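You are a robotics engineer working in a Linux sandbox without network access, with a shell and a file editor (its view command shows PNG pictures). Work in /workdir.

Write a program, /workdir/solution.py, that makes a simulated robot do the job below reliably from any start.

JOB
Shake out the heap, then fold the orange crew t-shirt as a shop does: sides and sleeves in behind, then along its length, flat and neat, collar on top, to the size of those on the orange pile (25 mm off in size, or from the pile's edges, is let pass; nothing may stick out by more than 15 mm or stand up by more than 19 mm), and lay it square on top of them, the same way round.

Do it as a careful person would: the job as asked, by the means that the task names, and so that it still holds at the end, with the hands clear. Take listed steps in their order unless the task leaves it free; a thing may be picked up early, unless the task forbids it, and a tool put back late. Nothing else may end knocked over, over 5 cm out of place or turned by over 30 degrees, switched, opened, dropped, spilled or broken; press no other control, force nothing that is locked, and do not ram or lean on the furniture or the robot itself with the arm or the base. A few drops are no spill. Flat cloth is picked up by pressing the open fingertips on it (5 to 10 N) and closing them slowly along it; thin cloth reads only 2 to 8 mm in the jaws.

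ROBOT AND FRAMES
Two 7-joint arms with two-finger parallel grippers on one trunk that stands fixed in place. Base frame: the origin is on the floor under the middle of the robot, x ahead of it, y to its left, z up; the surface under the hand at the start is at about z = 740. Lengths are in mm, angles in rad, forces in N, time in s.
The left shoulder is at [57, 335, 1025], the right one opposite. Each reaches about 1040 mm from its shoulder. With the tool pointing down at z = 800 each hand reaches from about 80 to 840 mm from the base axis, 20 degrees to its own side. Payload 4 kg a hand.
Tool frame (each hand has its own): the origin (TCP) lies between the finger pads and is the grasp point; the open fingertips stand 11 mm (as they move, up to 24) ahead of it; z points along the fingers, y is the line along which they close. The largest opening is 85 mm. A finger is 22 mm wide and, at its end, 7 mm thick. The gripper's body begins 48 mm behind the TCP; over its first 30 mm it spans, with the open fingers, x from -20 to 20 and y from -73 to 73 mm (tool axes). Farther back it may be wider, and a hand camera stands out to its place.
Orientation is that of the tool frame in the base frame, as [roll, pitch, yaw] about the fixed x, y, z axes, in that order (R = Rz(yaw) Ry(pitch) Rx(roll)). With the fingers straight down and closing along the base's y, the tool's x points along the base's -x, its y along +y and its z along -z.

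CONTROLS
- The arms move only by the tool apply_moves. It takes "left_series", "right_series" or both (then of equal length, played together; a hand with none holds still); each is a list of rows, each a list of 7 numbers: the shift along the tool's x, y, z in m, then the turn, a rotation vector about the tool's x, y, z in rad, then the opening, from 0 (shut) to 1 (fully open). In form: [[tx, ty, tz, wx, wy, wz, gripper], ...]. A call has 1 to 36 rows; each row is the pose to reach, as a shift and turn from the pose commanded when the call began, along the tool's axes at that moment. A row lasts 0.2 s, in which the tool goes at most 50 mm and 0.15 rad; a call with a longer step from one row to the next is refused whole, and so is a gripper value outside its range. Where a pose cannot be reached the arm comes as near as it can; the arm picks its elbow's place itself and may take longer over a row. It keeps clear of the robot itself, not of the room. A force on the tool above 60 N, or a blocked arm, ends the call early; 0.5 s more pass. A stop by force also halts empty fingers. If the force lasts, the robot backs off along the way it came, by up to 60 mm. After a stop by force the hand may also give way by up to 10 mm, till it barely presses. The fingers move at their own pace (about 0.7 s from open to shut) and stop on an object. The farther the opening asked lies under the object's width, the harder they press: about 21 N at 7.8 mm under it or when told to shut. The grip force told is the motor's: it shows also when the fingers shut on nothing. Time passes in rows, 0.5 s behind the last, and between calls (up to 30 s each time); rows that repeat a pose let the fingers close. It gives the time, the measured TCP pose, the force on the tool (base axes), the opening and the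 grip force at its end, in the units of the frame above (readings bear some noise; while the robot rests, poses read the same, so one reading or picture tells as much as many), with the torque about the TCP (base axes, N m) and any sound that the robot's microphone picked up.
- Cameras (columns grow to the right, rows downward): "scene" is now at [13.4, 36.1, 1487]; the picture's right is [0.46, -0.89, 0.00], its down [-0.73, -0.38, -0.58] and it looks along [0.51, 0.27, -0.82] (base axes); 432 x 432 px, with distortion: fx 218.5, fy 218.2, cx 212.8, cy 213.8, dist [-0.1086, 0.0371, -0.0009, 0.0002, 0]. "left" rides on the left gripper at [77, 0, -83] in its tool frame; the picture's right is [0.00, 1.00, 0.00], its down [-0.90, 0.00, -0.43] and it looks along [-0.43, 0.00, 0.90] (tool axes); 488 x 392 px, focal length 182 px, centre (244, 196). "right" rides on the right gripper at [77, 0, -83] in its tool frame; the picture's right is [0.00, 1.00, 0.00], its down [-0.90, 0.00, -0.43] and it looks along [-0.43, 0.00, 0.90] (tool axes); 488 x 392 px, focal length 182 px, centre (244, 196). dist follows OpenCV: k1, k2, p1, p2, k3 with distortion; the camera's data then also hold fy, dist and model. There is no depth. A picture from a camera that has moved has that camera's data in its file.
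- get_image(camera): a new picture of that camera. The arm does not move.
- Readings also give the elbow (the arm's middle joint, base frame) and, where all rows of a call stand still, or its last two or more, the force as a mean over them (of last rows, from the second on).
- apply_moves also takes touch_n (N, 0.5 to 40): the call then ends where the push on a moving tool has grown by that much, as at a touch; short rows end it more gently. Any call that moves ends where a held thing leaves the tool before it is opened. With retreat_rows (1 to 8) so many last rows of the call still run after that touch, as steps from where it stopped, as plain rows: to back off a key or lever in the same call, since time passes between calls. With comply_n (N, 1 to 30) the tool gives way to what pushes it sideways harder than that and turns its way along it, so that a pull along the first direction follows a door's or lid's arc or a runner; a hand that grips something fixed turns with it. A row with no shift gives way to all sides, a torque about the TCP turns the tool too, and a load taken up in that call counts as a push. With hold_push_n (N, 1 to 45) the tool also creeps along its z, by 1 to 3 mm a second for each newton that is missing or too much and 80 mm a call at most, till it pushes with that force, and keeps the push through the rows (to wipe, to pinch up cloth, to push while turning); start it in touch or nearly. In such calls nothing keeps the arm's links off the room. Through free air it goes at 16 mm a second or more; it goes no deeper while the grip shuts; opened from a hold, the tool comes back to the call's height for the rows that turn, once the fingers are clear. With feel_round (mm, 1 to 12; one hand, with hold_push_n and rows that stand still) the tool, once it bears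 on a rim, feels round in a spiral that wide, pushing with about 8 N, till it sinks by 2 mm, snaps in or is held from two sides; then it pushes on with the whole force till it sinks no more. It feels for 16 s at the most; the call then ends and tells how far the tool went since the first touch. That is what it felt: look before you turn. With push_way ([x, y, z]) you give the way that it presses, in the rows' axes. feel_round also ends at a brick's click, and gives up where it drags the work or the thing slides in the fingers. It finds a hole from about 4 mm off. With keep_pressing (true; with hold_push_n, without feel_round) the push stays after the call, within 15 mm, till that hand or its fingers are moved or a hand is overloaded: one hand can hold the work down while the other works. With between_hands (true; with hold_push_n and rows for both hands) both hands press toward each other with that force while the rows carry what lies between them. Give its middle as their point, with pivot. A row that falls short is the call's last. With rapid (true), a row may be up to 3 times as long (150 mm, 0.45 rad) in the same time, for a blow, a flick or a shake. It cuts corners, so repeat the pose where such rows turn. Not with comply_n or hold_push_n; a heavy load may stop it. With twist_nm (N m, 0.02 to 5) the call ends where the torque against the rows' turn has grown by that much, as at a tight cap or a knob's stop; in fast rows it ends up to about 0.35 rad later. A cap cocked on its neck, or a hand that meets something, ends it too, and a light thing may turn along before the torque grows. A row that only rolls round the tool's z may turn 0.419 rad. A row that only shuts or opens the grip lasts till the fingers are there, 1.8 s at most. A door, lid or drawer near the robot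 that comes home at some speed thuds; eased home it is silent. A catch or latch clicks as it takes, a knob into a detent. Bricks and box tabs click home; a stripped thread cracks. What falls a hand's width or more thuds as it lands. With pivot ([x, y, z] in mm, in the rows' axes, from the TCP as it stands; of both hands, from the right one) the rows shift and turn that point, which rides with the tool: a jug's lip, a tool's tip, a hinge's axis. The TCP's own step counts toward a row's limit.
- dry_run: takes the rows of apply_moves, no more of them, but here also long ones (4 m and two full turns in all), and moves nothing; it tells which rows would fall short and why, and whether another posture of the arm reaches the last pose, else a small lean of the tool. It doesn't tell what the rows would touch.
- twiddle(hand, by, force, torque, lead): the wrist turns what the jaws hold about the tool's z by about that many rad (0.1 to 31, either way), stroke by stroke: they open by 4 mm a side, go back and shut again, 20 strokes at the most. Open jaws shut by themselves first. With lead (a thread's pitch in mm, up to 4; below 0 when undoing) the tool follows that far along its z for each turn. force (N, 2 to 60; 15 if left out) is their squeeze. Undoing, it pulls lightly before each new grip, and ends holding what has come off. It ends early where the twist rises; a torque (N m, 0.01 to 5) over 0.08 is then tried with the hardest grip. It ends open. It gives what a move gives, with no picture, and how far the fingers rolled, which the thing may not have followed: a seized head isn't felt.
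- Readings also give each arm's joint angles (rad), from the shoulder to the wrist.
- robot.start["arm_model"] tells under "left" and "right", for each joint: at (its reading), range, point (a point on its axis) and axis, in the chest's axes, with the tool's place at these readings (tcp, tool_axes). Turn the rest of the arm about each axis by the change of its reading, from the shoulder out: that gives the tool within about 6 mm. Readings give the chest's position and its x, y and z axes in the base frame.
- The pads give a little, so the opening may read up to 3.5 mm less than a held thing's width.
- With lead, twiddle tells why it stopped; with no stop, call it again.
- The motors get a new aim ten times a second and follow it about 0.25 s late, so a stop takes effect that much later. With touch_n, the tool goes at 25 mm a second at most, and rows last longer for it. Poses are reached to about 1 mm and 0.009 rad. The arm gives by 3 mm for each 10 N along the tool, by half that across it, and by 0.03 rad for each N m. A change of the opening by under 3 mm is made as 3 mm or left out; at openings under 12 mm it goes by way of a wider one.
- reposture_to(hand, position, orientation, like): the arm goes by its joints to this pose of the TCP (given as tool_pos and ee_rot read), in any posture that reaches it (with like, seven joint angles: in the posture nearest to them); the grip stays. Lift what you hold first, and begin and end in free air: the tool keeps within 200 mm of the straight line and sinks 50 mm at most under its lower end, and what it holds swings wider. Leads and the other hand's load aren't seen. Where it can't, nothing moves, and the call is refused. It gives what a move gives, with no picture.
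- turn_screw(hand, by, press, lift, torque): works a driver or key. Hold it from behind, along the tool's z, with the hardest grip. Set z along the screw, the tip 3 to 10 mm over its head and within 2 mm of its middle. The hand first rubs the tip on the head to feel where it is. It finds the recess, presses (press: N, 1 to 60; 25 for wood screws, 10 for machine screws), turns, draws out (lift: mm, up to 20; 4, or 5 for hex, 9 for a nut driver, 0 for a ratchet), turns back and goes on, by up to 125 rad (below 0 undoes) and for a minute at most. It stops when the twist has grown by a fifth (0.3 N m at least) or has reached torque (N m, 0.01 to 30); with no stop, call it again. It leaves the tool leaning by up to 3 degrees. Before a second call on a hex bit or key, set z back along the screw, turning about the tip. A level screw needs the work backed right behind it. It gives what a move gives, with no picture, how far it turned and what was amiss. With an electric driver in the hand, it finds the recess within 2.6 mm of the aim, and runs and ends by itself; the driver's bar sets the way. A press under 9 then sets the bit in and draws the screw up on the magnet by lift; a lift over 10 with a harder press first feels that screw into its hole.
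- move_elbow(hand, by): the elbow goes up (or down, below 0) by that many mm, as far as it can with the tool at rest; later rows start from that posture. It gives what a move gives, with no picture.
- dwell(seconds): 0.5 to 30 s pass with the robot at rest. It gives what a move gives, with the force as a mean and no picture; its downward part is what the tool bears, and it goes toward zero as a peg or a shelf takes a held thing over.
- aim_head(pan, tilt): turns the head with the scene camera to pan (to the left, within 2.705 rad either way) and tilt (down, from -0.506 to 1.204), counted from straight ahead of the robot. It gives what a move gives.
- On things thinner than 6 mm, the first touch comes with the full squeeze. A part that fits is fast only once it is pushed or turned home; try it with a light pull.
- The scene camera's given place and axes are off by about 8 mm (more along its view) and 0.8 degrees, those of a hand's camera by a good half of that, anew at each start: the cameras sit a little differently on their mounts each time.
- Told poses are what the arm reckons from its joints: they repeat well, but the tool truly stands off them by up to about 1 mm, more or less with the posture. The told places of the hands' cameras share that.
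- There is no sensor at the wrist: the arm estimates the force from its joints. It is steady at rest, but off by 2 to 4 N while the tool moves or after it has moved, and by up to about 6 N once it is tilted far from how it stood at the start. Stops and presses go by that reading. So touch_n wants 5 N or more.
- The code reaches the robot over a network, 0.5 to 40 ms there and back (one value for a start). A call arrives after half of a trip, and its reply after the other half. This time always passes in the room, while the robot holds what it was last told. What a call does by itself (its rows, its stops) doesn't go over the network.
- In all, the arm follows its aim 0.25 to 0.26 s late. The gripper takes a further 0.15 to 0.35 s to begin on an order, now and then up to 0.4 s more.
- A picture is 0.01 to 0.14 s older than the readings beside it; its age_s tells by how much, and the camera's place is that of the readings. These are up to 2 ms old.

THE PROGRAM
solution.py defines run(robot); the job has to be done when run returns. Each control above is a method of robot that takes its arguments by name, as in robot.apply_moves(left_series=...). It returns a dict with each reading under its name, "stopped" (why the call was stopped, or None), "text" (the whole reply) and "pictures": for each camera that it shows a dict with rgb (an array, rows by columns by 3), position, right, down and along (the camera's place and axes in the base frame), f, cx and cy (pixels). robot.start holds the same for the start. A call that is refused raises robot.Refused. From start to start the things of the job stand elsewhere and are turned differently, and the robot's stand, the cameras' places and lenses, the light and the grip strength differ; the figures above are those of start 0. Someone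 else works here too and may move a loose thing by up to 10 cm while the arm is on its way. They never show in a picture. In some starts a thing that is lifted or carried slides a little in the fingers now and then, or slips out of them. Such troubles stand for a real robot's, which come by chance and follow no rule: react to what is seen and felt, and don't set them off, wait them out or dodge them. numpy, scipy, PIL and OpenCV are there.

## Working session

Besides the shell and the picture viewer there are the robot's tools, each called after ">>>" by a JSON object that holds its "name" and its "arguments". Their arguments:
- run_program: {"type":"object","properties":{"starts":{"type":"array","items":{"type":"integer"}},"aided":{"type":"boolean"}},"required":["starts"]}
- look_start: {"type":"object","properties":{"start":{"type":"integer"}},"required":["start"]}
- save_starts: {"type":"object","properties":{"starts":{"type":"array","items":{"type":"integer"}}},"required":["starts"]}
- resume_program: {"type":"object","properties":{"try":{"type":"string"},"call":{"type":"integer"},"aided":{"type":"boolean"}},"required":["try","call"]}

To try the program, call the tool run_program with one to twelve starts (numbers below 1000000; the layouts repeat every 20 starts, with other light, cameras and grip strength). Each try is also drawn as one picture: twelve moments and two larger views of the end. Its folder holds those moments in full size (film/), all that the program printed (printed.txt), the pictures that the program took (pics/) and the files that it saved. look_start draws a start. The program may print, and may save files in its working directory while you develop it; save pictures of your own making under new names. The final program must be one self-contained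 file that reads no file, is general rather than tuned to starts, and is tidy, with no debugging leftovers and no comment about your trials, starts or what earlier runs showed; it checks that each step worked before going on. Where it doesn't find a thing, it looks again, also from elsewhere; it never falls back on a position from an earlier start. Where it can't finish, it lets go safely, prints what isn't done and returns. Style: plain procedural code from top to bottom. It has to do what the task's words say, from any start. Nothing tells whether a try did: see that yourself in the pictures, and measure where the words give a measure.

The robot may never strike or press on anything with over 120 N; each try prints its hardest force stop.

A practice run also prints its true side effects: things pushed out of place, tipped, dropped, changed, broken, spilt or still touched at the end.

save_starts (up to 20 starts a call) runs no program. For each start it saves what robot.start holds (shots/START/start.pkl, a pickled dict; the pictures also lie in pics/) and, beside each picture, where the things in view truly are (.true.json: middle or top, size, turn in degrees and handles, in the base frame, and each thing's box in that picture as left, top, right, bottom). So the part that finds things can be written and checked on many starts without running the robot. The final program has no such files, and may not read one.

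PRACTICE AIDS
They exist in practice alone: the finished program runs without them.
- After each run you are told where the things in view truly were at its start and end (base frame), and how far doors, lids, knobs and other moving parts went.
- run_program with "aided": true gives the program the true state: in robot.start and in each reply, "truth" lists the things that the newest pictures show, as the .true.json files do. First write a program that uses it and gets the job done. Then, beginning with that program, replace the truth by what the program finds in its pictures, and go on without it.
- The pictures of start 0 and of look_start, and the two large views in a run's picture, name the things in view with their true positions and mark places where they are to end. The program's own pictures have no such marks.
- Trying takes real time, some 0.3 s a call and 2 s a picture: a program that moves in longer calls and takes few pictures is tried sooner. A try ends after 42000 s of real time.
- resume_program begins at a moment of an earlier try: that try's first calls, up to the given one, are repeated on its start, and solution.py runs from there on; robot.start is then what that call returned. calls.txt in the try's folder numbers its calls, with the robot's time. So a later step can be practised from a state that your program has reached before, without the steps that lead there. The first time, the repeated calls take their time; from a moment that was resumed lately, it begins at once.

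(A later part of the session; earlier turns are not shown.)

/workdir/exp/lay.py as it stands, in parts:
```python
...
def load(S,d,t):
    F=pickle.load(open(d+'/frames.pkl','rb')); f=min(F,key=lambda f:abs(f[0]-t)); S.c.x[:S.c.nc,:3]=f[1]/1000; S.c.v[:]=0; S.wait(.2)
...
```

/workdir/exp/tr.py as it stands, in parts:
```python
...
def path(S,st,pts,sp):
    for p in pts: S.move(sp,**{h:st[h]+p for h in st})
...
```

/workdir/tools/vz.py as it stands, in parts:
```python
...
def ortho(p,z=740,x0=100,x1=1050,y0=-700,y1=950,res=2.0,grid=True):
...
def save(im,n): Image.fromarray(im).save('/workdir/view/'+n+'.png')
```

```bash
cd /workdir; cat src/f_fold.py src/g_run.py src/z_dev.py
```

```text
# ---------------------------------------------------------------- folding

FOLD_ALLOWANCE = 11.0  # a fold's roll takes up cloth, so that it ends this far inside its mirror line


def swing_over(targets, arch, top, axes=None):
    """Carry what the hands hold in a low arch to a target for each, and set it down at a height."""
    starts = {hand: fingertips(hand)[:2] for hand in targets}
    first = {hand: state[hand]["axes"] for hand in targets}
    last = {hand: first[hand] if wrist_span(hand, at_height(targets[hand], TABLE + 20), first[hand]) < 690
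            else table_axes(hand, targets[hand], azimuth(hand, targets[hand])) for hand in targets}
    last.update(axes or {})
    legs = []
    for phase in np.linspace(0, np.pi, 11)[1:]:
        share = (1 - np.cos(phase)) / 2
        legs.append({hand: tips_on(starts[hand] + share * (targets[hand] - starts[hand]),
                                   TABLE + top + arch * distance(targets[hand], starts[hand]) / 2 * np.sin(phase),
                                   first[hand] @ rotation(share * turn_between(first[hand], last[hand]))) for hand in targets})
    carry(list(targets), *legs, {}, speed=350.0)


def fold_side(shirt, fit, side):
    """Fold one side onto the back, with one hand at its sleeve and the other at its corner of the hem."""
    line = side * (state["pile"]["size"][1] / 2 + FOLD_ALLOWANCE)
    near, far = ("right", "left") if side > 0 else ("left", "right")
    points = {near: best_spot(shirt, fit, near, [side, 0.5], 22), far: best_spot(shirt, fit, far, [side, -1], 22)}
    log("side", side, points)  # DEV
    if any(side * (point[0] - line) < 30 for point in points.values()):
        raise Setback("a side does not lie out for folding")
    spots = {hand: placed(fit, points[hand]) for hand in HANDS}
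    pinch(spots, {near: 1.3 if side > 0 else -0.9, far: azimuth(far, spots[far])}, placed(fit, [0, 300]), width=VARIANT["sidew"], lean=0.6)
    swing_over({hand: placed(fit, [2 * line - points[hand][0], points[hand][1]]) for hand in HANDS}, VARIANT["arch"], 14)
    peek("side down")  # DEV
    let_go(HANDS, turned([-side * 22, 0], fit["angle"]), 30.0)


def strip_in(shirt, fit):
    """The pattern's frame, set square on the folded shirt, and the outline in it."""
    local = unplaced(fit, shirt["outline"])
    low, high = local[:, 1].min(), local[:, 1].max()
    body = local[(local[:, 1] > low + 40) & (local[:, 1] < high - 70)]
    if min(np.sum(side * body[:, 0] > 0) for side in (-1, 1)) < 20:
        raise Setback("the shirt has lost its shape")
    sides = np.array([np.polyfit(*body[side * body[:, 0] > 0].T[::-1], 1) for side in (-1, 1)])
    log("strip", [[np.polyval(line, v) for v in (low, high)] for line in sides], low, high)  # DEV
    middle = sides.mean(0)
    frame = {"origin": placed(fit, [middle[1], 0]), "angle": fit["angle"] - middle[0]}
    return frame, unplaced(frame, shirt["outline"])


def edge_at(local, across, sense):
    """How far up (sense 1) or down (-1) the outline reaches at a place across."""
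    near = local[np.abs(local[:, 0] - across) < 12, 1]
    if not len(near):
        raise Setback("the shirt has lost its shape")
    return sense * np.max(sense * near)


def fold_length(shirt, fit):
    """Fold the hem up over the back, so that the packet is as long as those on the pile."""
    frame, local = strip_in(shirt, fit)
    crease = local[:, 1].max() - state["pile"]["size"][0] - FOLD_ALLOWANCE - 6 + VARIANT.get("short", 0)
    half, bearing = VARIANT["hem"], frame["angle"] - np.pi / 2
    points = {hand: np.array([SIDE[hand] * half, edge_at(local, SIDE[hand] * half, -1) + 20]) for hand in HANDS}
    pinch({hand: placed(frame, points[hand]) for hand in HANDS}, {hand: bearing - SIDE[hand] * 0.4 for hand in HANDS},
          placed(frame, [0, 300]), width=VARIANT["hemw"], layers=4)
    swing_over({hand: placed(frame, [points[hand][0], 2 * crease - points[hand][1]]) for hand in HANDS}, 0.8, 32,
               {"left": pointing(bearing - 0.5, 0.1), "right": pointing(bearing + 0.7, 0.4)})
    peek("length down")  # DEV
    let_go(HANDS, turned([0, 20], frame["angle"]), 36.0)


def holding(middle, z, bearing, half, yaws, least=0.0):
    """Both hands with their fingertips to either side of a point, across a bearing."""
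    poses = {}
    for hand in HANDS:
        tips = at_height(middle + SIDE[hand] * half * heading(bearing + np.pi / 2), z)
        axes = in_air(hand, tips, bearing + yaws[hand], least)["axes"]
        poses[hand] = {"at": tips - tips_ahead(5) * axes[:, 2], "axes": axes}
    return poses


def lift_onto_pile(shirt, fit, sense):
    """Lift the packet by its fold, and lay it on the pile with its front up and its collar away."""
    pile = state["pile"]
    frame, local = strip_in(shirt, fit)
    half, across = VARIANT["grip"], VARIANT["across"]
    points = {hand: np.array([SIDE[hand] * half, edge_at(local, SIDE[hand] * half, sense) - sense * (18 if across else 24)]) for hand in HANDS}
    length = np.ptp(local[:, 1]) - 15
    spots = {hand: placed(frame, points[hand]) for hand in HANDS}
    start, bearing = np.mean(list(spots.values()), axis=0), frame["angle"] - np.pi / 2
    pinch(spots, {hand: bearing - SIDE[hand] * (1.5 if across else 0.1) for hand in HANDS}, shirt["middle"],
          width=64.0 if across else 50.0, layers=6, lean=0.2 if sense < 0 else 0.0, tilt=0.1 * across)
    yaws = {hand: angle_of(state[hand]["axes"][:, 0]) - bearing for hand in HANDS}
    clear = pile["top"] + length + 35
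    way = sense * length * heading(bearing)
    rising = [holding(start + 0.8 * (1 - np.cos(phase)) * way, TABLE + 25 + length * np.sin(phase), bearing, half, yaws)
              for phase in (0.4, 0.8, 1.2, 1.57)]
    far, near = pile["size"][0] / 2, -pile["size"][0] / 2 + 18
    carry(HANDS, *rising, holding(start + 0.7 * way, clear, bearing, half, yaws),
          holding(placed(pile, [far, 0]), clear, pile["angle"], half, yaws), {"rows": 3}, speed=350.0)
    peek("over pile")  # DEV
    course = [(far, length - 5), (far - 70, length - 35), (far - 0.52 * length, 0.56 * length), (near + 70, 95), (near, 22)]
    carry(HANDS, *[holding(placed(pile, [along, 0]), pile["top"] + height, pile["angle"], half, yaws) for along, height in course], {}, speed=250.0)
    peek("on pile")  # DEV
    let_go(HANDS, -12 * heading(pile["angle"]), 50.0)


def hem_seen(frame):
    """Where the head's camera sees the strip's hem, along the frame."""
    local = unplaced(frame, shirt_in([snap("scene")])["outline"])
    return np.median([edge_at(local, across, -1) for across in (-70, -35, 0, 35, 70)])


def fold_collar_over(shirt, fit):
    """Lift the strip by its shoulders, draw it nearer, and fold it over its lower part with the front up."""
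    frame, local = strip_in(shirt, fit)
    half, across, bearing = VARIANT["shoulder"], VARIANT["sacross"], frame["angle"] - np.pi / 2
    points = {hand: np.array([SIDE[hand] * half, edge_at(local, SIDE[hand] * half, 1) - (32 if across else 40)]) for hand in HANDS}
    crease = local[:, 1].max() - state["pile"]["size"][0] - FOLD_ALLOWANCE - 6
    spots = {hand: np.maximum(placed(frame, points[hand]), [TABLE_EDGE + 22, -999]) for hand in HANDS}
    points = {hand: unplaced(frame, spots[hand]) for hand in HANDS}
    hem = hem_seen(frame)
    pinch(spots, {hand: bearing - SIDE[hand] * (1.55 if across else 0.0) for hand in HANDS}, placed(frame, [0, 500]),
          width=54.0 if across else 44.0, layers=3)
    yaws = {hand: angle_of(state[hand]["axes"][:, 0]) - bearing for hand in HANDS}
    start = np.mean(list(spots.values()), axis=0)

    def over(back, z):
        return holding(start - back * heading(bearing), TABLE + z, bearing, half, yaws)

    carry(HANDS, over(10, 120), over(15, 290), {}, speed=250.0)
    drawn = hem_seen(frame) - hem
    upper = np.mean([points[hand][1] for hand in HANDS]) - crease
    log("drawn", drawn, upper)  # DEV
    carry(HANDS, *[over(drawn - upper * (1 + np.sin(phase)), 30 + 0.88 * upper * np.cos(phase)) for phase in (-0.2, 0.3, 0.7, 1.0, 1.3, 1.57)], {}, speed=350.0)
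    peek("collar down")  # DEV
    let_go(HANDS, 25 * heading(bearing), 36.0)


def carry_by_shoulders(shirt, fit):
    """Lift the shirt by its shoulders, and lay it on the pile with its front up and its collar away."""
    pile = state["pile"]
    frame, local = strip_in(shirt, fit)
    half, width, bearing = VARIANT["grip"], VARIANT["width"], frame["angle"] - np.pi / 2
    points = {hand: np.array([SIDE[hand] * half, edge_at(local, SIDE[hand] * half, 1) - width / 2 + 4]) for hand in HANDS}
    spots = {hand: placed(frame, points[hand]) for hand in HANDS}
    start = np.mean(list(spots.values()), axis=0)
    length = np.mean([points[hand][1] for hand in HANDS]) - local[:, 1].min()
    pinch(spots, {hand: bearing - SIDE[hand] * 1.55 for hand in HANDS}, shirt["middle"], width=width,
          layers=5 if length < 450 else 3.5, tilt=0.13 if length < 450 else 0.07)
    yaws = {hand: angle_of(state[hand]["axes"][:, 0]) - bearing for hand in HANDS}
    way, clear = min(length, 380) * heading(bearing), pile["top"] + length + 30
    rising = [holding(start + 0.8 * (1 - np.cos(phase)) * way, TABLE + 25 + length * np.sin(phase), bearing, half, yaws)
              for phase in (0.4, 0.8, 1.2, 1.57)]
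    near = -pile["size"][0] / 2
    upper = pile["size"][0] - width / 2 - 14
    if length < 450:
        near += (pile["size"][0] - np.ptp(local[:, 1])) / 2
        course = [(near - 10, length + 30), (near - 10, length - 15), (near + 20, length - 40), (near + 0.5 * length, 0.7 * length), (near + length - 60, 110), (near + length, 26)]
    else:
        hem = near + length - upper - 20
        course = [(hem, length + 30), (hem, length - 15), (hem - 70, length - 45), (near - 15, upper + 25)]
        course += [(near + upper * np.sin(phase), 26 + 0.88 * upper * np.cos(phase)) for phase in (0.0, 0.3, 0.7, 1.0, 1.3, 1.57)]
    legs = [holding(placed(pile, [along, 0]), pile["top"] + height, pile["angle"], half, yaws) for along, height in course]
    carry(HANDS, *rising, holding(start + 0.7 * way, clear, bearing, half, yaws), legs[0], {"rows": 3}, speed=350.0)
    peek("over pile")  # DEV
    carry(HANDS, *legs[1:], {}, speed=250.0)
    peek("on pile")  # DEV
    let_go(HANDS, 25 * heading(pile["angle"]), 44.0)


# ---------------------------------------------------------------- the job

def check_time():
    if state["reply"]["clock"] > TIME_LIMIT:
        raise TimeoutError


def find_pile():
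    """Find the pile with the right hand's camera, and look at it again from straight above."""
    spot = np.array([480.0, -230.0])
    for _ in range(2):
        move({"right": camera_over("right", spot, 1270, 0.0)}, {}, speed=650.0)
        found = patches(orange_at([snap("right")], level_grid(TABLE + 32)), GRID, 50000)
        pile = rectangle_of(min(found, key=lambda patch: patch["middle"][1])["outline"])
        spot, last = pile["origin"] - [150, 0], spot
        if distance(spot, last) < 70:
            break
    state["pile"] = {"origin": placed(pile, [6, 0]), "angle": pile["angle"], "size": pile["size"] + [16, 10], "top": TABLE + 39}
    log("pile", state["pile"])  # DEV


def free_hands(keep_one=False):
    """Set down what the hands hold, and open them. A single hand that holds the shirt up may keep it."""
    held = [hand for hand in HANDS if holds(hand) and state[hand]["at"][2] > TABLE + 120]
    if keep_one and len(held) == 1:
        return let_go([OTHER[held[0]]])
    try:
        if len(held) == 2:
            span = min(hands_apart(), 500)
            move(abreast(np.array([450.0, 330.0]), 1100, span, 0.0), abreast(np.array([700.0, 330.0]), TABLE + 110, span, 0.0))
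        elif held:
            hand, other = held[0], OTHER[held[0]]
            move(shifted([other], 60 * UP), {other: in_air(other, at_height(DRAWING[hand][2], 1080)), hand: in_air(hand, [480, 280, 1300])},
                 {hand: in_air(hand, [620, 280, TABLE + 130])})
    except Setback:
        pass
    let_go(HANDS)


def begin(robot):
    state.update(robot=robot, reply=robot.start, tries=0)
    for hand in HANDS:
        state[hand] = {**measured(hand), "open": JAWS}
    unwound = {hand: azimuth(hand, state[hand]["at"]) - SIDE[hand] * robot.start[hand + "_joint angles"][6] / 2 for hand in HANDS}
    move({hand: {"at": state[hand]["at"] + 60 * UP, "axes": pointing(unwound[hand])} for hand in HANDS},
         {"left": camera_over("left", (560, 480), 1250), "right": camera_over("right", (480, -230), 1270, 0.0)}, speed=650.0)
    note(robot.aim_head(pan=0.3, tilt=0.6))
    find_pile()


def fold_and_lay(shirt, fit):
    state["folding"] = True  # DEV
    for side in (1, -1):
        fold_side(shirt, fit, side)
        shirt = look()
    profile("strip")  # DEV
    if VARIANT["way"] != "z":
        (fold_collar_over if VARIANT["way"] == "e" else fold_length)(shirt, fit)
        shirt = look()
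        profile("packet")  # DEV
    if VARIANT["way"] in "hz":
        carry_by_shoulders(shirt, fit)
    else:
        lift_onto_pile(shirt, fit, 1 if VARIANT["way"] == "e" else -1)
    finale()  # DEV


def run(robot):
    begin(robot)
    setbacks = 0
    while True:
        try:
            if setbacks:
                free_hands(keep_one=setbacks % 2 == 1)
            fold_and_lay(*shake_out())
            return
        except Setback as setback:
            log("SETBACK", setback)  # DEV
            setbacks += 1
            if setbacks > 12 or state.get('folding'):
                return
        except TimeoutError:
            print("out of time")
            return


import os, re, time
START = int(re.findall(r"\d+", os.getcwd())[-1])
TIME_LIMIT = float(os.environ.get("TL", 112))
VARIANT = [dict(way="e", shoulder=110, sacross=1, grip=80, across=1), dict(way="h", hem=105, hemw=50.0, short=4, grip=118, width=85.0),
           dict(way="f", hem=105, hemw=50.0, grip=80, across=1), dict(way="z", grip=100, width=70.0)][int(os.environ.get("VAR", START % 4))]
VARIANT.update(over=(0, 0, 200)[START % 3], arch=(0.6, 0.8, 0.45)[START // 4 % 3], sidew=(36.0, 44.0)[START // 2 % 2])
LOG = open("log.txt", "w", buffering=1)


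def brief(x):
    if isinstance(x, dict):
        return "{" + " ".join("%s=%s" % (k, brief(v)) for k, v in x.items()) + "}"
    if isinstance(x, (np.ndarray, list, tuple)):
        return "[" + ",".join(brief(v) for v in x) + "]"
    return ("%.0f" if abs(x) > 8 else "%.2f") % x if isinstance(x, (float, np.floating)) else str(x)


def log(*a):
    print("%.1f" % state["reply"]["clock"], *[brief(x) for x in a], file=LOG)


def trace(rows, r):
    import inspect
    who = [f.function for f in inspect.stack()[2:7] if f.function not in ("move", "carry", "<module>")][:2]
    log("  .", "<".join(who), len(next(iter(rows.values()))), *["| %s %s F%s w%.1f lag%.0f q%s" % (h[0], brief(r[h + "_tool_pos"]), np.round(r[h + "_wrist_force"]).astype(int).tolist(), r[h + "_gripper_width"], lag(h, rows[h][-1]), np.round(r[h + "_joint angles"], 1).tolist()) for h in rows], r["stopped"] or "")
    state.setdefault("tape", []).append({h: [(p["at"].tolist(), p["axes"].tolist(), p["open"]) for p in v] for h, v in rows.items()})
    if "/local/" in os.getcwd():
        import json
        json.dump(state["tape"], open("tape.json", "w"))


def trace_truth(camera, r):
    t = r.get("truth") or []
    t = t["things"] if isinstance(t, dict) else t
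    log("  pic", camera, *[{k: v for k, v in th.items() if k not in ("name", "box")} for th in t if camera != "right" or state.get("all") if th["name"].startswith("orange") or state.get("all")])


def log_fit(fit, shirt):
    log("FIT", dict(score=fit["score"], origin=fit["origin"], angle=wrapped(fit["angle"]), ink=fit["ink"], face=fit.get("face"), area=shirt["area"] / 1000, neck=share_met(fit, (-85, 85), (600, 700)),
                    sh=[share_met(fit, (s * 85, s * 200), (600, 700)) for s in (-1, 1)], sl=[share_met(fit, (s * 200, s * 400), (380, 700)) for s in (-1, 1)],
                    side=[share_met(fit, (s * 240, s * 260), (30, 370)) for s in (-1, 1)], hem=[share_met(fit, (s * 150, s * 255), (0, 100)) for s in (-1, 1)]))


def peek(tag, both=False):
    log(tag)
    snap("scene")


def profile(tag):
    log(tag)
    state["all"] = tag == "end"
    snap("scene")


def from_flat(robot):
    begin(robot)
    shirt = look()
    fit = fit_pattern(shirt)
    log_fit(fit, shirt)
    fold_and_lay(shirt, fit)


def finale():
    pile = state["pile"]
    def views():
        move({"left": camera_over("left", pile["origin"] + [-100, 330], 1200, -0.9), "right": camera_over("right", pile["origin"] - [120, 0], 1270, 0.0)}, {}, speed=650.0)
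        state["all"] = True
        snap("left"), snap("right"), snap("scene")
    views()
    move({"left": camera_over("left", pile["origin"] + [0, 400], 900, -1.5, 1.3)}, {}, speed=650.0)
    snap("left")
    log("pat")
    legs = [{"left": in_air("left", PARKED["left"])}]
    for across in (-95, 0, 95):
        spot = placed(pile, [-pile["size"][0] / 2 + 22, across])
        axes = pointing(pile["angle"])
        legs += [{"right": {**tips_on(spot, pile["top"] + 90, axes, 50.0), "open": 50.0}}, {"right": tips_on(spot, pile["top"] + 8, axes, 50.0), "speed": 200.0}, {"rows": 3}]
        move(*legs, speed=650.0)
        legs = [shifted(["right"], 90 * UP)]
    move(*legs)
    views()
```

```bash
cd /workdir; ls runs; cat tools/looks.py; cat tools/vz.py; ls runs/010_start118 runs/010_start118/pics runs/010_start118/film; cat runs/010_start118/printed.txt
```

```text
002_start1
003_start0
004_start1
004_start10
004_start12
004_start13
004_start16
004_start17
004_start2
004_start3
004_start5
004_start6
004_start7
004_start9
005_start100
005_start101
005_start102
005_start103
005_start104
005_start105
005_start106
005_start107
005_start108
005_start109
005_start110
005_start111
006_start108
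007_start108
009_start100
009_start101
009_start102
009_start103
010_start112
010_start113
010_start114
010_start115
010_start116
010_start117
010_start118
010_start119
010_start120
010_start121
010_start122
010_start123
"""looks.py NAME DIR... : ortho views of every look (left+right pair) with fit overlay; mock truth beside it"""
import sys,glob,re,os; sys.path[:0]=['/workdir/sim','/workdir/tools']
import numpy as np, cv2, vz
from PIL import Image
def prog():
    g={}; exec(''.join(open(f).read() for f in sorted(glob.glob('/workdir/src/[a-g]_*.py'))),g); return g
G=prog(); RES=2.6; X1,Y1=1060,860
P=lambda p:np.round(np.stack([(Y1-np.asarray(p)[...,1])/RES,(X1-np.asarray(p)[...,0])/RES],-1)).astype(np.int32)
def pile_of(d):
    m=re.search(r'pile \{origin=\[(.*?),(.*?)\] angle=(.*?) size=\[(.*?),(.*?)\]',open(d+'/log.txt').read()); v=list(map(float,m.groups()))
    return dict(origin=np.array(v[:2]),angle=v[2],size=np.array(v[3:]),top=779.)
def pairs(d):
    fs=sorted(glob.glob(d+'/pics/*_left.png'))
    for f in fs:
        n=int(os.path.basename(f).split('_')[0]); r=f'{d}/pics/{n+1:03d}_right.png'
        if n and os.path.exists(r): yield f,r
def panel(d,f,r,truth=True):
    ps=[G['prepared'](vz.load(x),c) for x,c in((f,'left'),(r,'right'))]; G['state']['pile']=pile_of(d)
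    im=vz.ortho(ps[0],744,150,X1,-130,Y1,RES,False).copy()
    try:
        sh=G['shirt_in'](ps); fit=G['fit_pattern'](sh)
        for p,m in zip(P(G['placed'](fit,G['EDGE'])),fit['met']): cv2.circle(im,tuple(map(int,p)),1,(0,255,0) if m>.5 else(0,0,255),-1)
        t='%.0f ink%.0f a%.0f'%(fit['score'],fit['ink'],sh['area']/1000)
    except Exception as e: t=str(e)[:20]
    cv2.putText(im,d[-5:]+' '+os.path.basename(f)[:3]+' '+t,(2,12),0,.45,(255,255,0)); out=[im]
    if truth and os.path.exists(f[:-4]+'.npy'):
        import pins
        global S
        if 'S' not in globals(): S=pins.Sim()
        X=np.load(f[:-4]+'.npy').astype(float); H,W=im.shape[:2]; c=(X1-H*RES/2,Y1-W*RES/2)
        t=S.view(np.array([c[0],c[1],740+1e5]),np.array([0,0,-1.]),np.array([0,-1.,0]),1e5/RES,W,H,X)
        for k,nm in zip(S.c.keys,('h','H','s','S','N')): cv2.putText(t,nm,tuple(map(int,P(X[k,:2]))),0,.5,(0,0,255),2)
        out.append(t)
    return out
if __name__=='__main__':
    ims=[]
    for d in sys.argv[3:]:
        for f,r in list(pairs(d))[int(os.environ.get('FROM',1)):int(os.environ.get('TO',99))]: ims+=panel(d,f,r)
    c=int(sys.argv[2])
    while len(ims)%c: ims.append(ims[0]*0)
    vz.save(np.vstack([np.hstack(ims[i:i+c]) for i in range(0,len(ims),c)]),sys.argv[1])
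import numpy as np, cv2, pickle, json, glob, os
from PIL import Image
def load(path):
    d=json.load(open(path[:-4]+'.json')); p={k:(np.array(v) if isinstance(v,list) else v) for k,v in d.items()}
    p['rgb']=np.array(Image.open(path).convert('RGB')); return p
def project(p,P):
    d=np.asarray(P,float)-p['position']
    z=d@p['along']; zz=np.where(z>1,z,np.nan); x=d@p['right']/zz; y=d@p['down']/zz
    if p.get('dist') is not None:
        k1,k2,p1,p2,k3=p['dist']; r2=x*x+y*y; g=1+k1*r2+k2*r2*r2+k3*r2**3
        x,y=x*g+2*p1*x*y+p2*(r2+2*x*x), y*g+p1*(r2+2*y*y)+2*p2*x*y
    return np.stack([p['cx']+p['f']*x,p['cy']+p.get('fy',p['f'])*y],-1)
def ortho(p,z=740,x0=100,x1=1050,y0=-700,y1=950,res=2.0,grid=True):
    xs=np.arange(x1,x0,-res); ys=np.arange(y1,y0,-res)
    X,Y=np.meshgrid(xs,ys,indexing='ij')
    uv=np.nan_to_num(project(p,np.stack([X,Y,np.full_like(X,z)],-1)),nan=-9).astype(np.float32)
    im=cv2.remap(p['rgb'],uv[...,0],uv[...,1],cv2.INTER_CUBIC)
    if grid:
        for x in range(int(np.ceil(x0/100))*100,int(x1),100):
            r=min(int((x1-x)/res),im.shape[0]-1); im[r,::4]=(0,0,255); cv2.putText(im,str(x),(2,r-2),0,.35,(255,255,0),1)
        for y in range(int(np.ceil(y0/100))*100,int(y1),100):
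            c=min(int((y1-y)/res),im.shape[1]-1); im[::4,c]=(0,0,255); cv2.putText(im,str(y),(c+2,10),0,.35,(255,255,0),1)
    return im
def save(im,n): Image.fromarray(im).save('/workdir/view/'+n+'.png')
runs/010_start118:
calls.txt
film
film.png
log.txt
pics
printed.txt
solution.py

runs/010_start118/film:
00_0s.png
01_22s.png
02_37s.png
03_54s.png
04_66s.png
05_86s.png
06_117s.png
07_133s.png
08_159s.png
09_178s.png
10_205s.png
11_217s.png

runs/010_start118/pics:
000_left.json
000_left.png
000_right.json
000_right.png
000_scene.json
000_scene.png
005_right.json
005_right.png
007_right.json
007_right.png
009_left.json
009_left.png
010_right.json
010_right.png
019_scene.json
019_scene.png
021_left.json
021_left.png
028_scene.json
028_scene.png
030_right.json
030_right.png
039_scene.json
039_scene.png
041_scene.json
041_scene.png
043_scene.json
043_scene.png
047_left.json
047_left.png
048_right.json
048_right.png
056_scene.json
056_scene.png
058_scene.json
058_scene.png
060_scene.json
060_scene.png
065_left.json
065_left.png
066_right.json
066_right.png
074_scene.json
074_scene.png
076_scene.json
076_scene.png
078_scene.json
078_scene.png
082_left.json
082_left.png
083_right.json
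083_right.png
090_scene.json
090_scene.png
093_left.json
093_left.png
094_right.json
094_right.png
099_scene.json
099_scene.png
102_left.json
102_left.png
103_right.json
103_right.png
106_scene.json
106_scene.png
111_scene.json
111_scene.png
114_left.json
114_left.png
115_right.json
115_right.png
116_scene.json
116_scene.png
121_scene.json
121_scene.png
123_scene.json
123_scene.png
126_left.json
126_left.png
127_right.json
127_right.png
128_scene.json
128_scene.png
```

```bash
cd /workdir; grep -v "   \. " runs/010_start118/log.txt | cut -c1-400
```

```text
5.8   pic right
6.9   pic right
6.9 pile {origin=[552,-217] angle=0.10 size=[359,275] top=779}
8.8   pic left {centre=[446,253,784] corners=[[357,324,743],[381,108,747],[555,181,750],[510,328,801]] top_z=884 own_corners=[[353,245,743],[457,271,742],[366,128,752],[378,312,741]] lies_open=0.12 neck=[556,221,744]}
8.8   pic right
8.8 FIT {score=339 origin=[972,395] angle=2.31 ink=0.00 face=0 area=38 neck=0.00 sh=[0.00,0.11] sl=[0.00,0.64] side=[0.00,0.00] hem=[0.00,0.00]}
10.9 pinch {right=[392,127]} 50
22.4   pic scene {centre=[476,287,1196] corners=[[404,250,1036],[509,206,960],[555,305,878],[439,376,1016]] top_z=1580 own_corners=[[518,334,829],[454,241,1057],[463,279,1531],[441,230,944]] lies_open=0.06 neck=[411,339,1290]}
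22.4 hang right 585
25.7   pic left {centre=[741,162,860] corners=[[530,187,742],[865,73,1136],[877,144,1094],[559,322,764]] top_z=1177 own_corners=[[569,317,747],[630,161,776],[852,97,1128],[542,177,761]] lies_open=0.17 neck=[825,193,893]}
25.7 trail 353 632
25.7 pinch {left=[574,310]} 50
36.7   pic scene {centre=[635,88,1153] corners=[[564,64,1136],[573,-8.00,1107],[721,95,840],[639,194,1074]] top_z=1571 own_corners=[[601,97,1531],[634,172,1160],[700,86,828],[635,169,1060]] lies_open=0.06 neck=[698,114,912]}
36.7 hang left 697
39.7   pic right
39.7 trail 346 726
39.7 pinch {right=[677,189]} 50
51.5 span 616 715 715
54.1   pic scene {centre=[572,298,1279] corners=[[539,665,1421],[533,-64,1431],[573,-61,1436],[579,665,1440]] top_z=1459 own_corners=[[542,655,1426],[565,382,1116],[533,-64,1431],[574,434,990]] lies_open=0.13 neck=[552,92,1134]}
54.1 depth 410
56.5 lay
56.5   pic scene {centre=[290,340,1033] corners=[[267,713,1193],[260,-6.00,1171],[304,-14,1179],[313,714,1186]] top_z=1220 own_corners=[[276,706,1197],[278,427,870],[276,-11,1209],[268,468,742]] lies_open=0.14 neck=[256,129,896]}
60.5 laid
60.5   pic scene {centre=[684,343,746] corners=[[398,509,748],[564,61,742],[824,-15,763],[833,717,762]] top_z=803 own_corners=[[793,707,763],[523,431,746],[784,-17,771],[396,480,749]] lies_open=0.62 neck=[529,134,742]}
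65.7   pic left {centre=[684,345,745] corners=[[399,509,748],[563,61,742],[813,-24,767],[824,732,743]] top_z=782 own_corners=[[790,731,749],[524,431,746],[797,-25,769],[396,480,749]] lies_open=0.63 neck=[529,135,742]}
65.7   pic right
65.7 FIT {score=1277 origin=[1026,572] angle=2.29 ink=0.00 face=0 area=223 neck=0.90 sh=[0.96,0.91] sl=[0.28,0.76] side=[0.00,0.80] hem=[0.00,0.18]}
65.7 pinch {left=[439,329] right=[713,19]} 46
81.2 span 364 474 418
83.9   pic scene {centre=[572,332,1184] corners=[[534,64,1210],[590,62,1279],[646,547,892],[549,545,1318]] top_z=1445 own_corners=[[650,528,856],[618,160,817],[617,92,1283],[561,547,1307]] lies_open=0.12 neck=[520,302,1399]}
86.3 lay
86.3   pic scene {centre=[274,318,1141] corners=[[242,525,1249],[251,51,1164],[325,56,1207],[337,531,843]] top_z=1403 own_corners=[[346,513,808],[289,143,771],[346,83,1249],[268,536,1265]] lies_open=0.11 neck=[229,290,1372]}
90.6 laid
90.6   pic scene {centre=[697,318,746] corners=[[355,138,746],[913,49,745],[930,515,755],[377,569,744]] top_z=781 own_corners=[[413,576,742],[366,134,741],[831,61,741],[813,526,758]] lies_open=0.80 neck=[873,289,763]}
97.8   pic left {centre=[698,319,746] corners=[[355,138,747],[917,50,743],[930,516,750],[377,569,744]] top_z=786 own_corners=[[413,576,742],[366,134,741],[837,63,741],[812,523,758]] lies_open=0.82 neck=[883,290,751]}
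97.8   pic right
97.8 FIT {score=720 origin=[345,342] angle=-1.67 ink=3168 face=1 area=293 neck=0.00 sh=[0.00,0.17] sl=[0.10,0.24] side=[0.98,0.00] hem=[0.70,0.02]}
97.8 corners {left=[405,571] right=[378,151]} 421 3168
97.8 pinch {left=[405,571] right=[378,151]} 40
113.8 span 391 491 447
116.6   pic scene {centre=[572,292,1166] corners=[[545,539,1482],[549,56,1470],[636,41,970],[625,539,969]] top_z=1491 own_corners=[[561,533,1470],[568,64,1460],[586,47,958],[624,537,959]] lies_open=0.09 neck=[562,289,855]}
119.2 lay
119.2   pic scene {centre=[243,315,1135] corners=[[199,63,940],[273,69,936],[297,580,938],[254,577,1073]] top_z=1467 own_corners=[[272,553,1443],[241,93,1429],[222,68,928],[308,557,925]] lies_open=0.12 neck=[202,313,826]}
125.5 laid
125.5   pic scene {centre=[632,286,748] corners=[[434,52,750],[897,29,752],[925,517,759],[407,501,753]] top_z=785 own_corners=[[914,510,759],[883,36,758],[451,77,741],[527,516,744]] lies_open=0.76 neck=[334,308,742]}
132.7   pic left {centre=[633,284,747] corners=[[433,52,750],[894,28,758],[925,505,757],[407,501,753]] top_z=782 own_corners=[[913,505,744],[882,40,755],[451,77,741],[527,516,744]] lies_open=0.77 neck=[334,308,742]}
132.7   pic right
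138.9 repose right [0.72,0.11,-0.08,1.36,-0.08,1.25,0.21] [381,30,1193]
138.9 FIT {score=598 origin=[999,278] angle=1.50 ink=0.00 face=-1 area=275 neck=0.53 sh=[0.89,0.13] sl=[0.13,0.03] side=[0.89,0.00] hem=[0.20,0.01]}
138.9 side 1 {right=[189,557] left=[200,98]}
138.9 pinch {left=[915,484] right=[456,505]} 44
149.8 side down
149.8   pic scene {centre=[629,270,748] corners=[[358,137,751],[894,43,752],[929,393,760],[364,409,748]] top_z=781 own_corners=[[914,386,756],[883,55,754],[451,78,741],[502,464,745]] lies_open=0.65 neck=[330,302,742]}
155.7   pic left {centre=[630,272,748] corners=[[435,52,750],[895,43,752],[914,415,756],[361,410,745]] top_z=802 own_corners=[[901,391,782],[883,55,754],[451,78,741],[505,465,745]] lies_open=0.66 neck=[330,302,742]}
155.7   pic right
155.7 side -1 {left=[-264,496] right=[-212,87]}
155.7 pinch {left=[486,49] right=[897,73]} 44
165.3 side down
165.3   pic scene {centre=[632,312,750] corners=[[340,199,757],[910,155,747],[914,417,757],[361,410,745]] top_z=802 own_corners=[[902,392,782],[886,184,768],[468,272,778],[505,465,745]] lies_open=0.48 neck=[330,299,742]}
170.4   pic left {centre=[632,313,751] corners=[[340,199,757],[906,150,751],[914,417,757],[361,410,745]] top_z=802 own_corners=[[902,392,782],[883,219,782],[459,275,781],[505,465,745]] lies_open=0.48 neck=[330,299,742]}
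170.4   pic right
178.2 repose left [0.04,-0.21,0.19,1.28,-0.01,1.71,0.15] [358,380,1295]
178.2 strip
178.2   pic scene {centre=[632,313,751] corners=[[340,199,757],[906,150,751],[914,417,757],[361,410,745]] top_z=802 own_corners=[[902,392,782],[883,219,782],[459,275,781],[505,465,745]] lies_open=0.48 neck=[330,299,742]}
178.2 strip [[-137,-123],[152,157]] 44 673
178.2 pinch {left=[943,395] right=[924,186]} 50
189.1 length down
189.1   pic scene {centre=[505,319,757] corners=[[342,199,749],[611,161,758],[608,490,742],[361,409,747]] top_z=824 own_corners=[[441,445,774],[440,259,764],[455,282,767],[507,466,744]] lies_open=0.27 neck=[330,299,742]}
193.5   pic left {centre=[505,319,757] corners=[[342,199,749],[612,161,758],[608,490,742],[413,489,795]] top_z=813 own_corners=[[436,448,757],[431,251,752],[455,282,768],[507,466,744]] lies_open=0.28 neck=[329,299,742]}
193.5   pic right
193.5 packet
193.5   pic scene {centre=[505,319,757] corners=[[342,199,749],[612,161,758],[608,490,742],[413,489,795]] top_z=813 own_corners=[[436,448,757],[431,251,752],[455,282,768],[507,466,744]] lies_open=0.28 neck=[329,299,742]}
193.5 strip [[-160,-154],[197,145]] 349 673
193.5 pinch {left=[636,400] right=[624,240]} 64
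205.3 over pile
205.3   pic scene {centre=[721,-213,981] corners=[[640,-303,857],[749,-340,948],[766,-65,863],[683,-47,1049]] top_z=1161 own_corners=[[709,-120,790],[657,-288,804],[725,-250,928],[749,-67,860]] lies_open=0.10 neck=[748,-240,825]}
208.4 on pile
208.4   pic scene {centre=[526,-229,789] corners=[[396,-84,780],[383,-376,810],[681,-358,791],[689,-48,754]] top_z=833 own_corners=[[689,-48,754],[669,-351,785],[585,-273,789],[583,-43,756]] lies_open=0.31 neck=[690,-263,787]}
214.3   pic left {centre=[527,-230,789] corners=[[396,-84,780],[378,-381,807],[682,-358,790],[689,-48,754]] top_z=823 own_corners=[[689,-48,754],[670,-351,785],[586,-273,788],[583,-43,756]] lies_open=0.32 neck=[690,-263,785]} {centre=[549,-217,769] size=[286,372,20] yaw=-83 tilt=0 foot_top_z=[760,779]} {centre=[563,-204,749] size=[286,372,20] yaw=-86 tilt=0 foot_top_z=[736,762]}
214.3   pic right {centre=[527,-230,789] corners=[[396,-84,780],[378,-381,807],[682,-358,790],[689,-48,754]] top_z=823 own_corners=[[689,-48,754],[670,-351,785],[586,-273,788],[583,-43,756]] lies_open=0.32 neck=[690,-263,785]} {centre=[549,-217,769] size=[286,372,20] yaw=-83 tilt=0 foot_top_z=[760,779]} {centre=[563,-204,749] size=[286,372,20] yaw=-86 tilt=0 foot_top_z=[736,762]}
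214.3   pic scene {centre=[527,-230,789] corners=[[396,-84,780],[378,-381,807],[682,-358,790],[689,-48,754]] top_z=823 own_corners=[[689,-48,754],[670,-351,785],[586,-273,788],[583,-43,756]] lies_open=0.32 neck=[690,-263,785]} {centre=[549,-217,769] size=[286,372,20] yaw=-83 tilt=0 foot_top_z=[760,779]} {centre=[563,-204,749] size=[286,372,20] yaw=-86 tilt=0 foot_top_z=[736,762]}
216.9 SETBACK a move was stopped: stopped in row 4 (left hand): the arm was blocked (upper arm on something outside); the commanded pose is now the measured one
```

```bash
cd /workdir; FROM=1 TO=4 python3 tools/looks.py a 6 runs/010_start11{2,3,4,6,7,8} && echo ok
```

```text
ok
```

View /workdir/view/a.png

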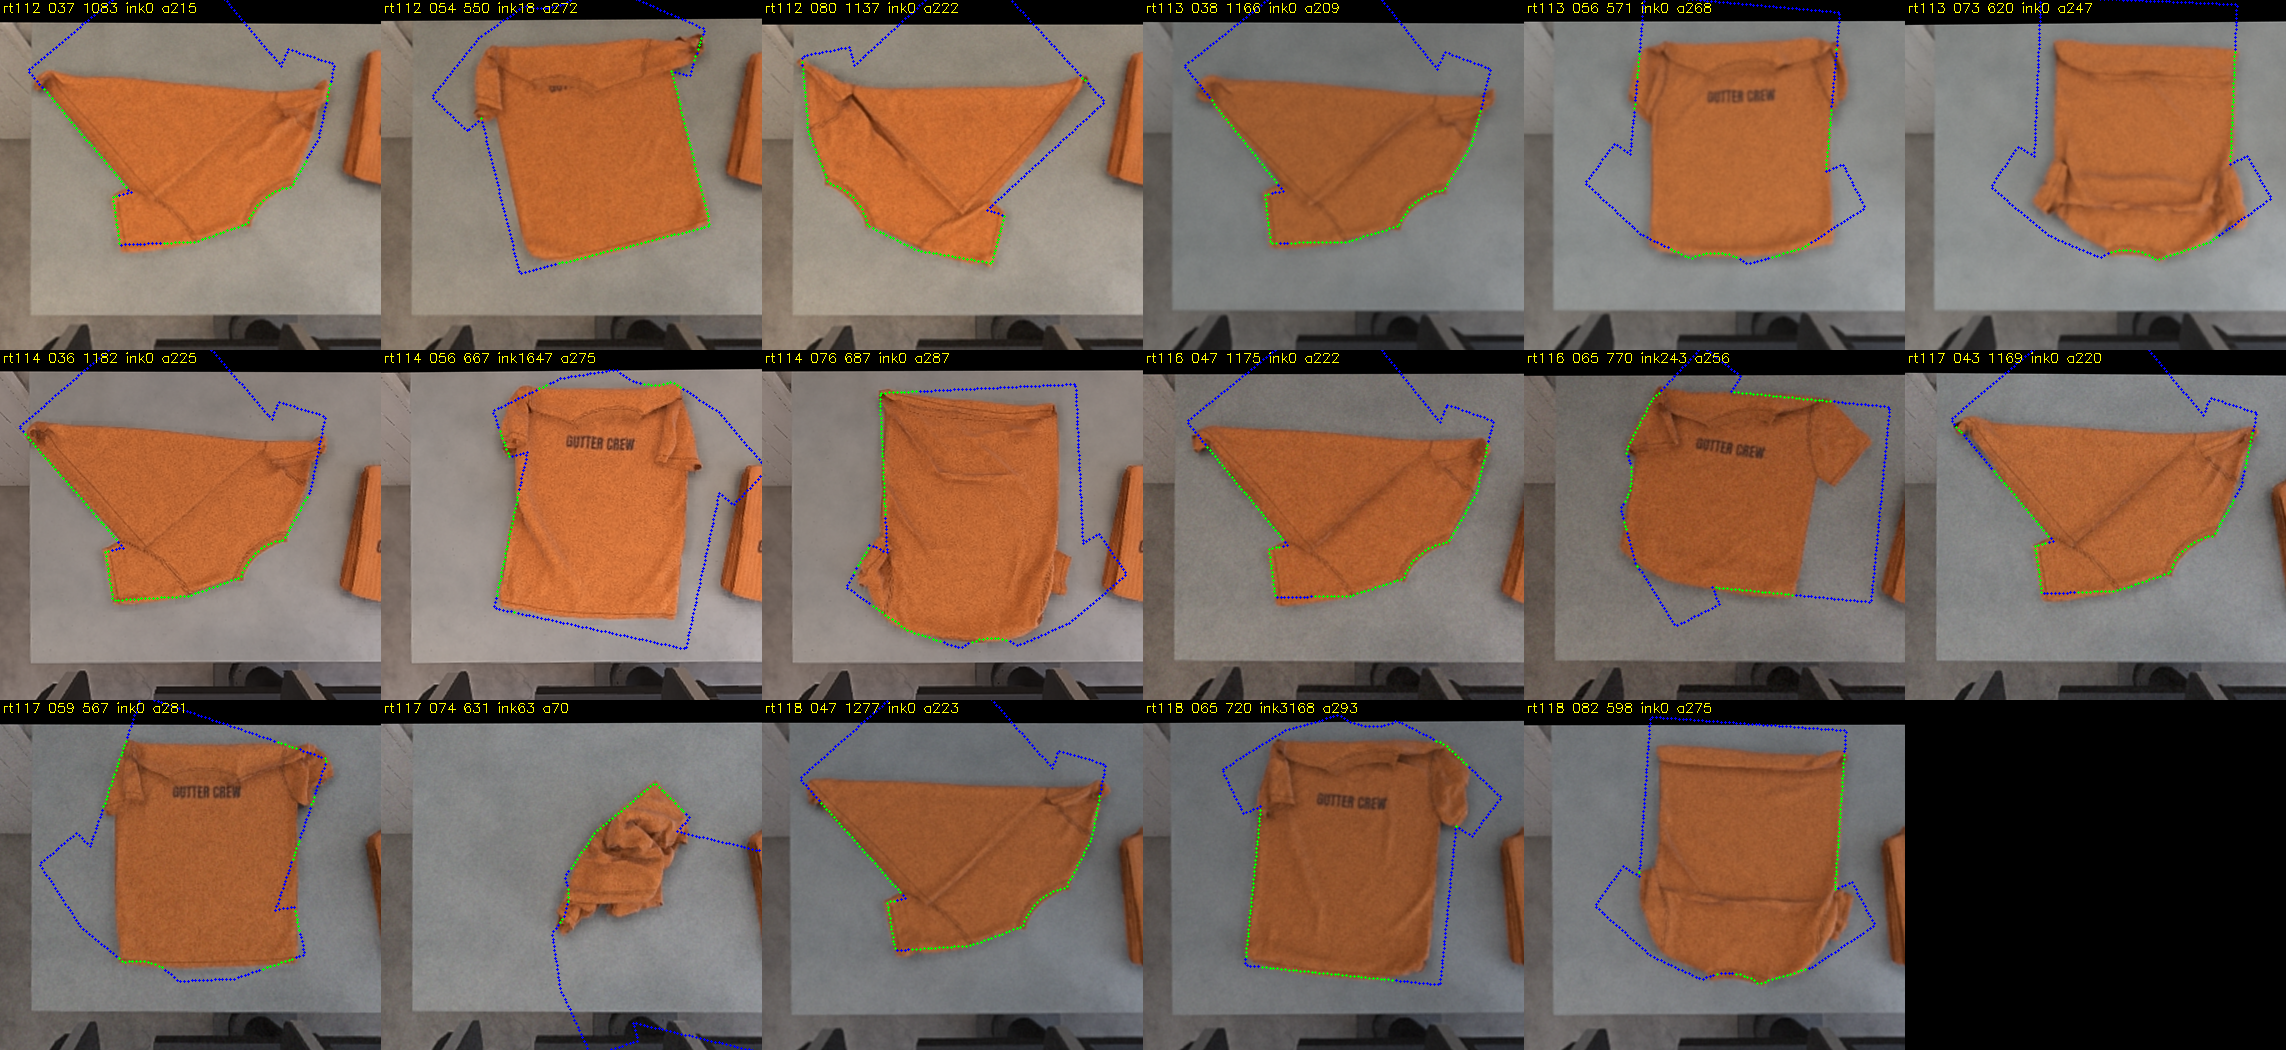

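```bash
cd /workdir; cat > tools/zoom.py <<'E'
"""zoom.py NAME COLS x0 x1 y0 y1 res z files... : ortho crops"""
import sys; sys.path.insert(0,'/workdir/tools')
import numpy as np, cv2, vz
n,c=sys.argv[1],int(sys.argv[2]); x0,x1,y0,y1,res,z=map(float,sys.argv[3:9])
ims=[]
for f in sys.argv[9:]:
    im=vz.ortho(vz.load(f),z,x0,x1,y0,y1,res,True).copy()
    cv2.putText(im,f.split('start')[-1].replace('/pics',''),(30,26),0,.5,(255,255,255)); ims.append(im)
while len(ims)%c: ims.append(ims[0]*0)
vz.save(np.vstack([np.hstack(ims[i:i+c]) for i in range(0,len(ims),c)]),n)
E
ls runs/010_start1{13,14,21,22,23,20,19}/pics/*_left.png | tr '\n' ' '; python3 tools/zoom.py a 3 250 1020 -30 620 1.1 744 runs/010_start118/pics/{082,093,102,114}_left.png runs/010_start118/pics/{103,115}_right.png && echo ok
```

```text
runs/010_start113/pics/000_left.png runs/010_start113/pics/009_left.png runs/010_start113/pics/021_left.png runs/010_start113/pics/038_left.png runs/010_start113/pics/056_left.png runs/010_start113/pics/073_left.png runs/010_start114/pics/000_left.png runs/010_start114/pics/009_left.png runs/010_start114/pics/020_left.png runs/010_start114/pics/036_left.png runs/010_start114/pics/056_left.png runs/010_start114/pics/076_left.png runs/010_start114/pics/089_left.png runs/010_start119/pics/000_left.png runs/010_start119/pics/007_left.png runs/010_start119/pics/018_left.png runs/010_start119/pics/035_left.png runs/010_start119/pics/053_left.png runs/010_start119/pics/064_left.png runs/010_start119/pics/079_left.png runs/010_start120/pics/000_left.png runs/010_start120/pics/007_left.png runs/010_start120/pics/018_left.png runs/010_start120/pics/035_left.png runs/010_start120/pics/053_left.png runs/010_start120/pics/069_left.png runs/010_start121/pics/000_left.png runs/010_start121/pics/007_left.png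 runs/010_start121/pics/018_left.png runs/010_start121/pics/035_left.png runs/010_start121/pics/054_left.png runs/010_start121/pics/071_left.png runs/010_start121/pics/081_left.png runs/010_start121/pics/091_left.png runs/010_start121/pics/101_left.png runs/010_start122/pics/000_left.png runs/010_start122/pics/009_left.png runs/010_start122/pics/020_left.png runs/010_start122/pics/037_left.png runs/010_start122/pics/071_left.png runs/010_start123/pics/000_left.png runs/010_start123/pics/009_left.png runs/010_start123/pics/021_left.png runs/010_start123/pics/038_left.png runs/010_start123/pics/055_left.png runs/010_start123/pics/066_left.png runs/010_start123/pics/081_left.png ok
```

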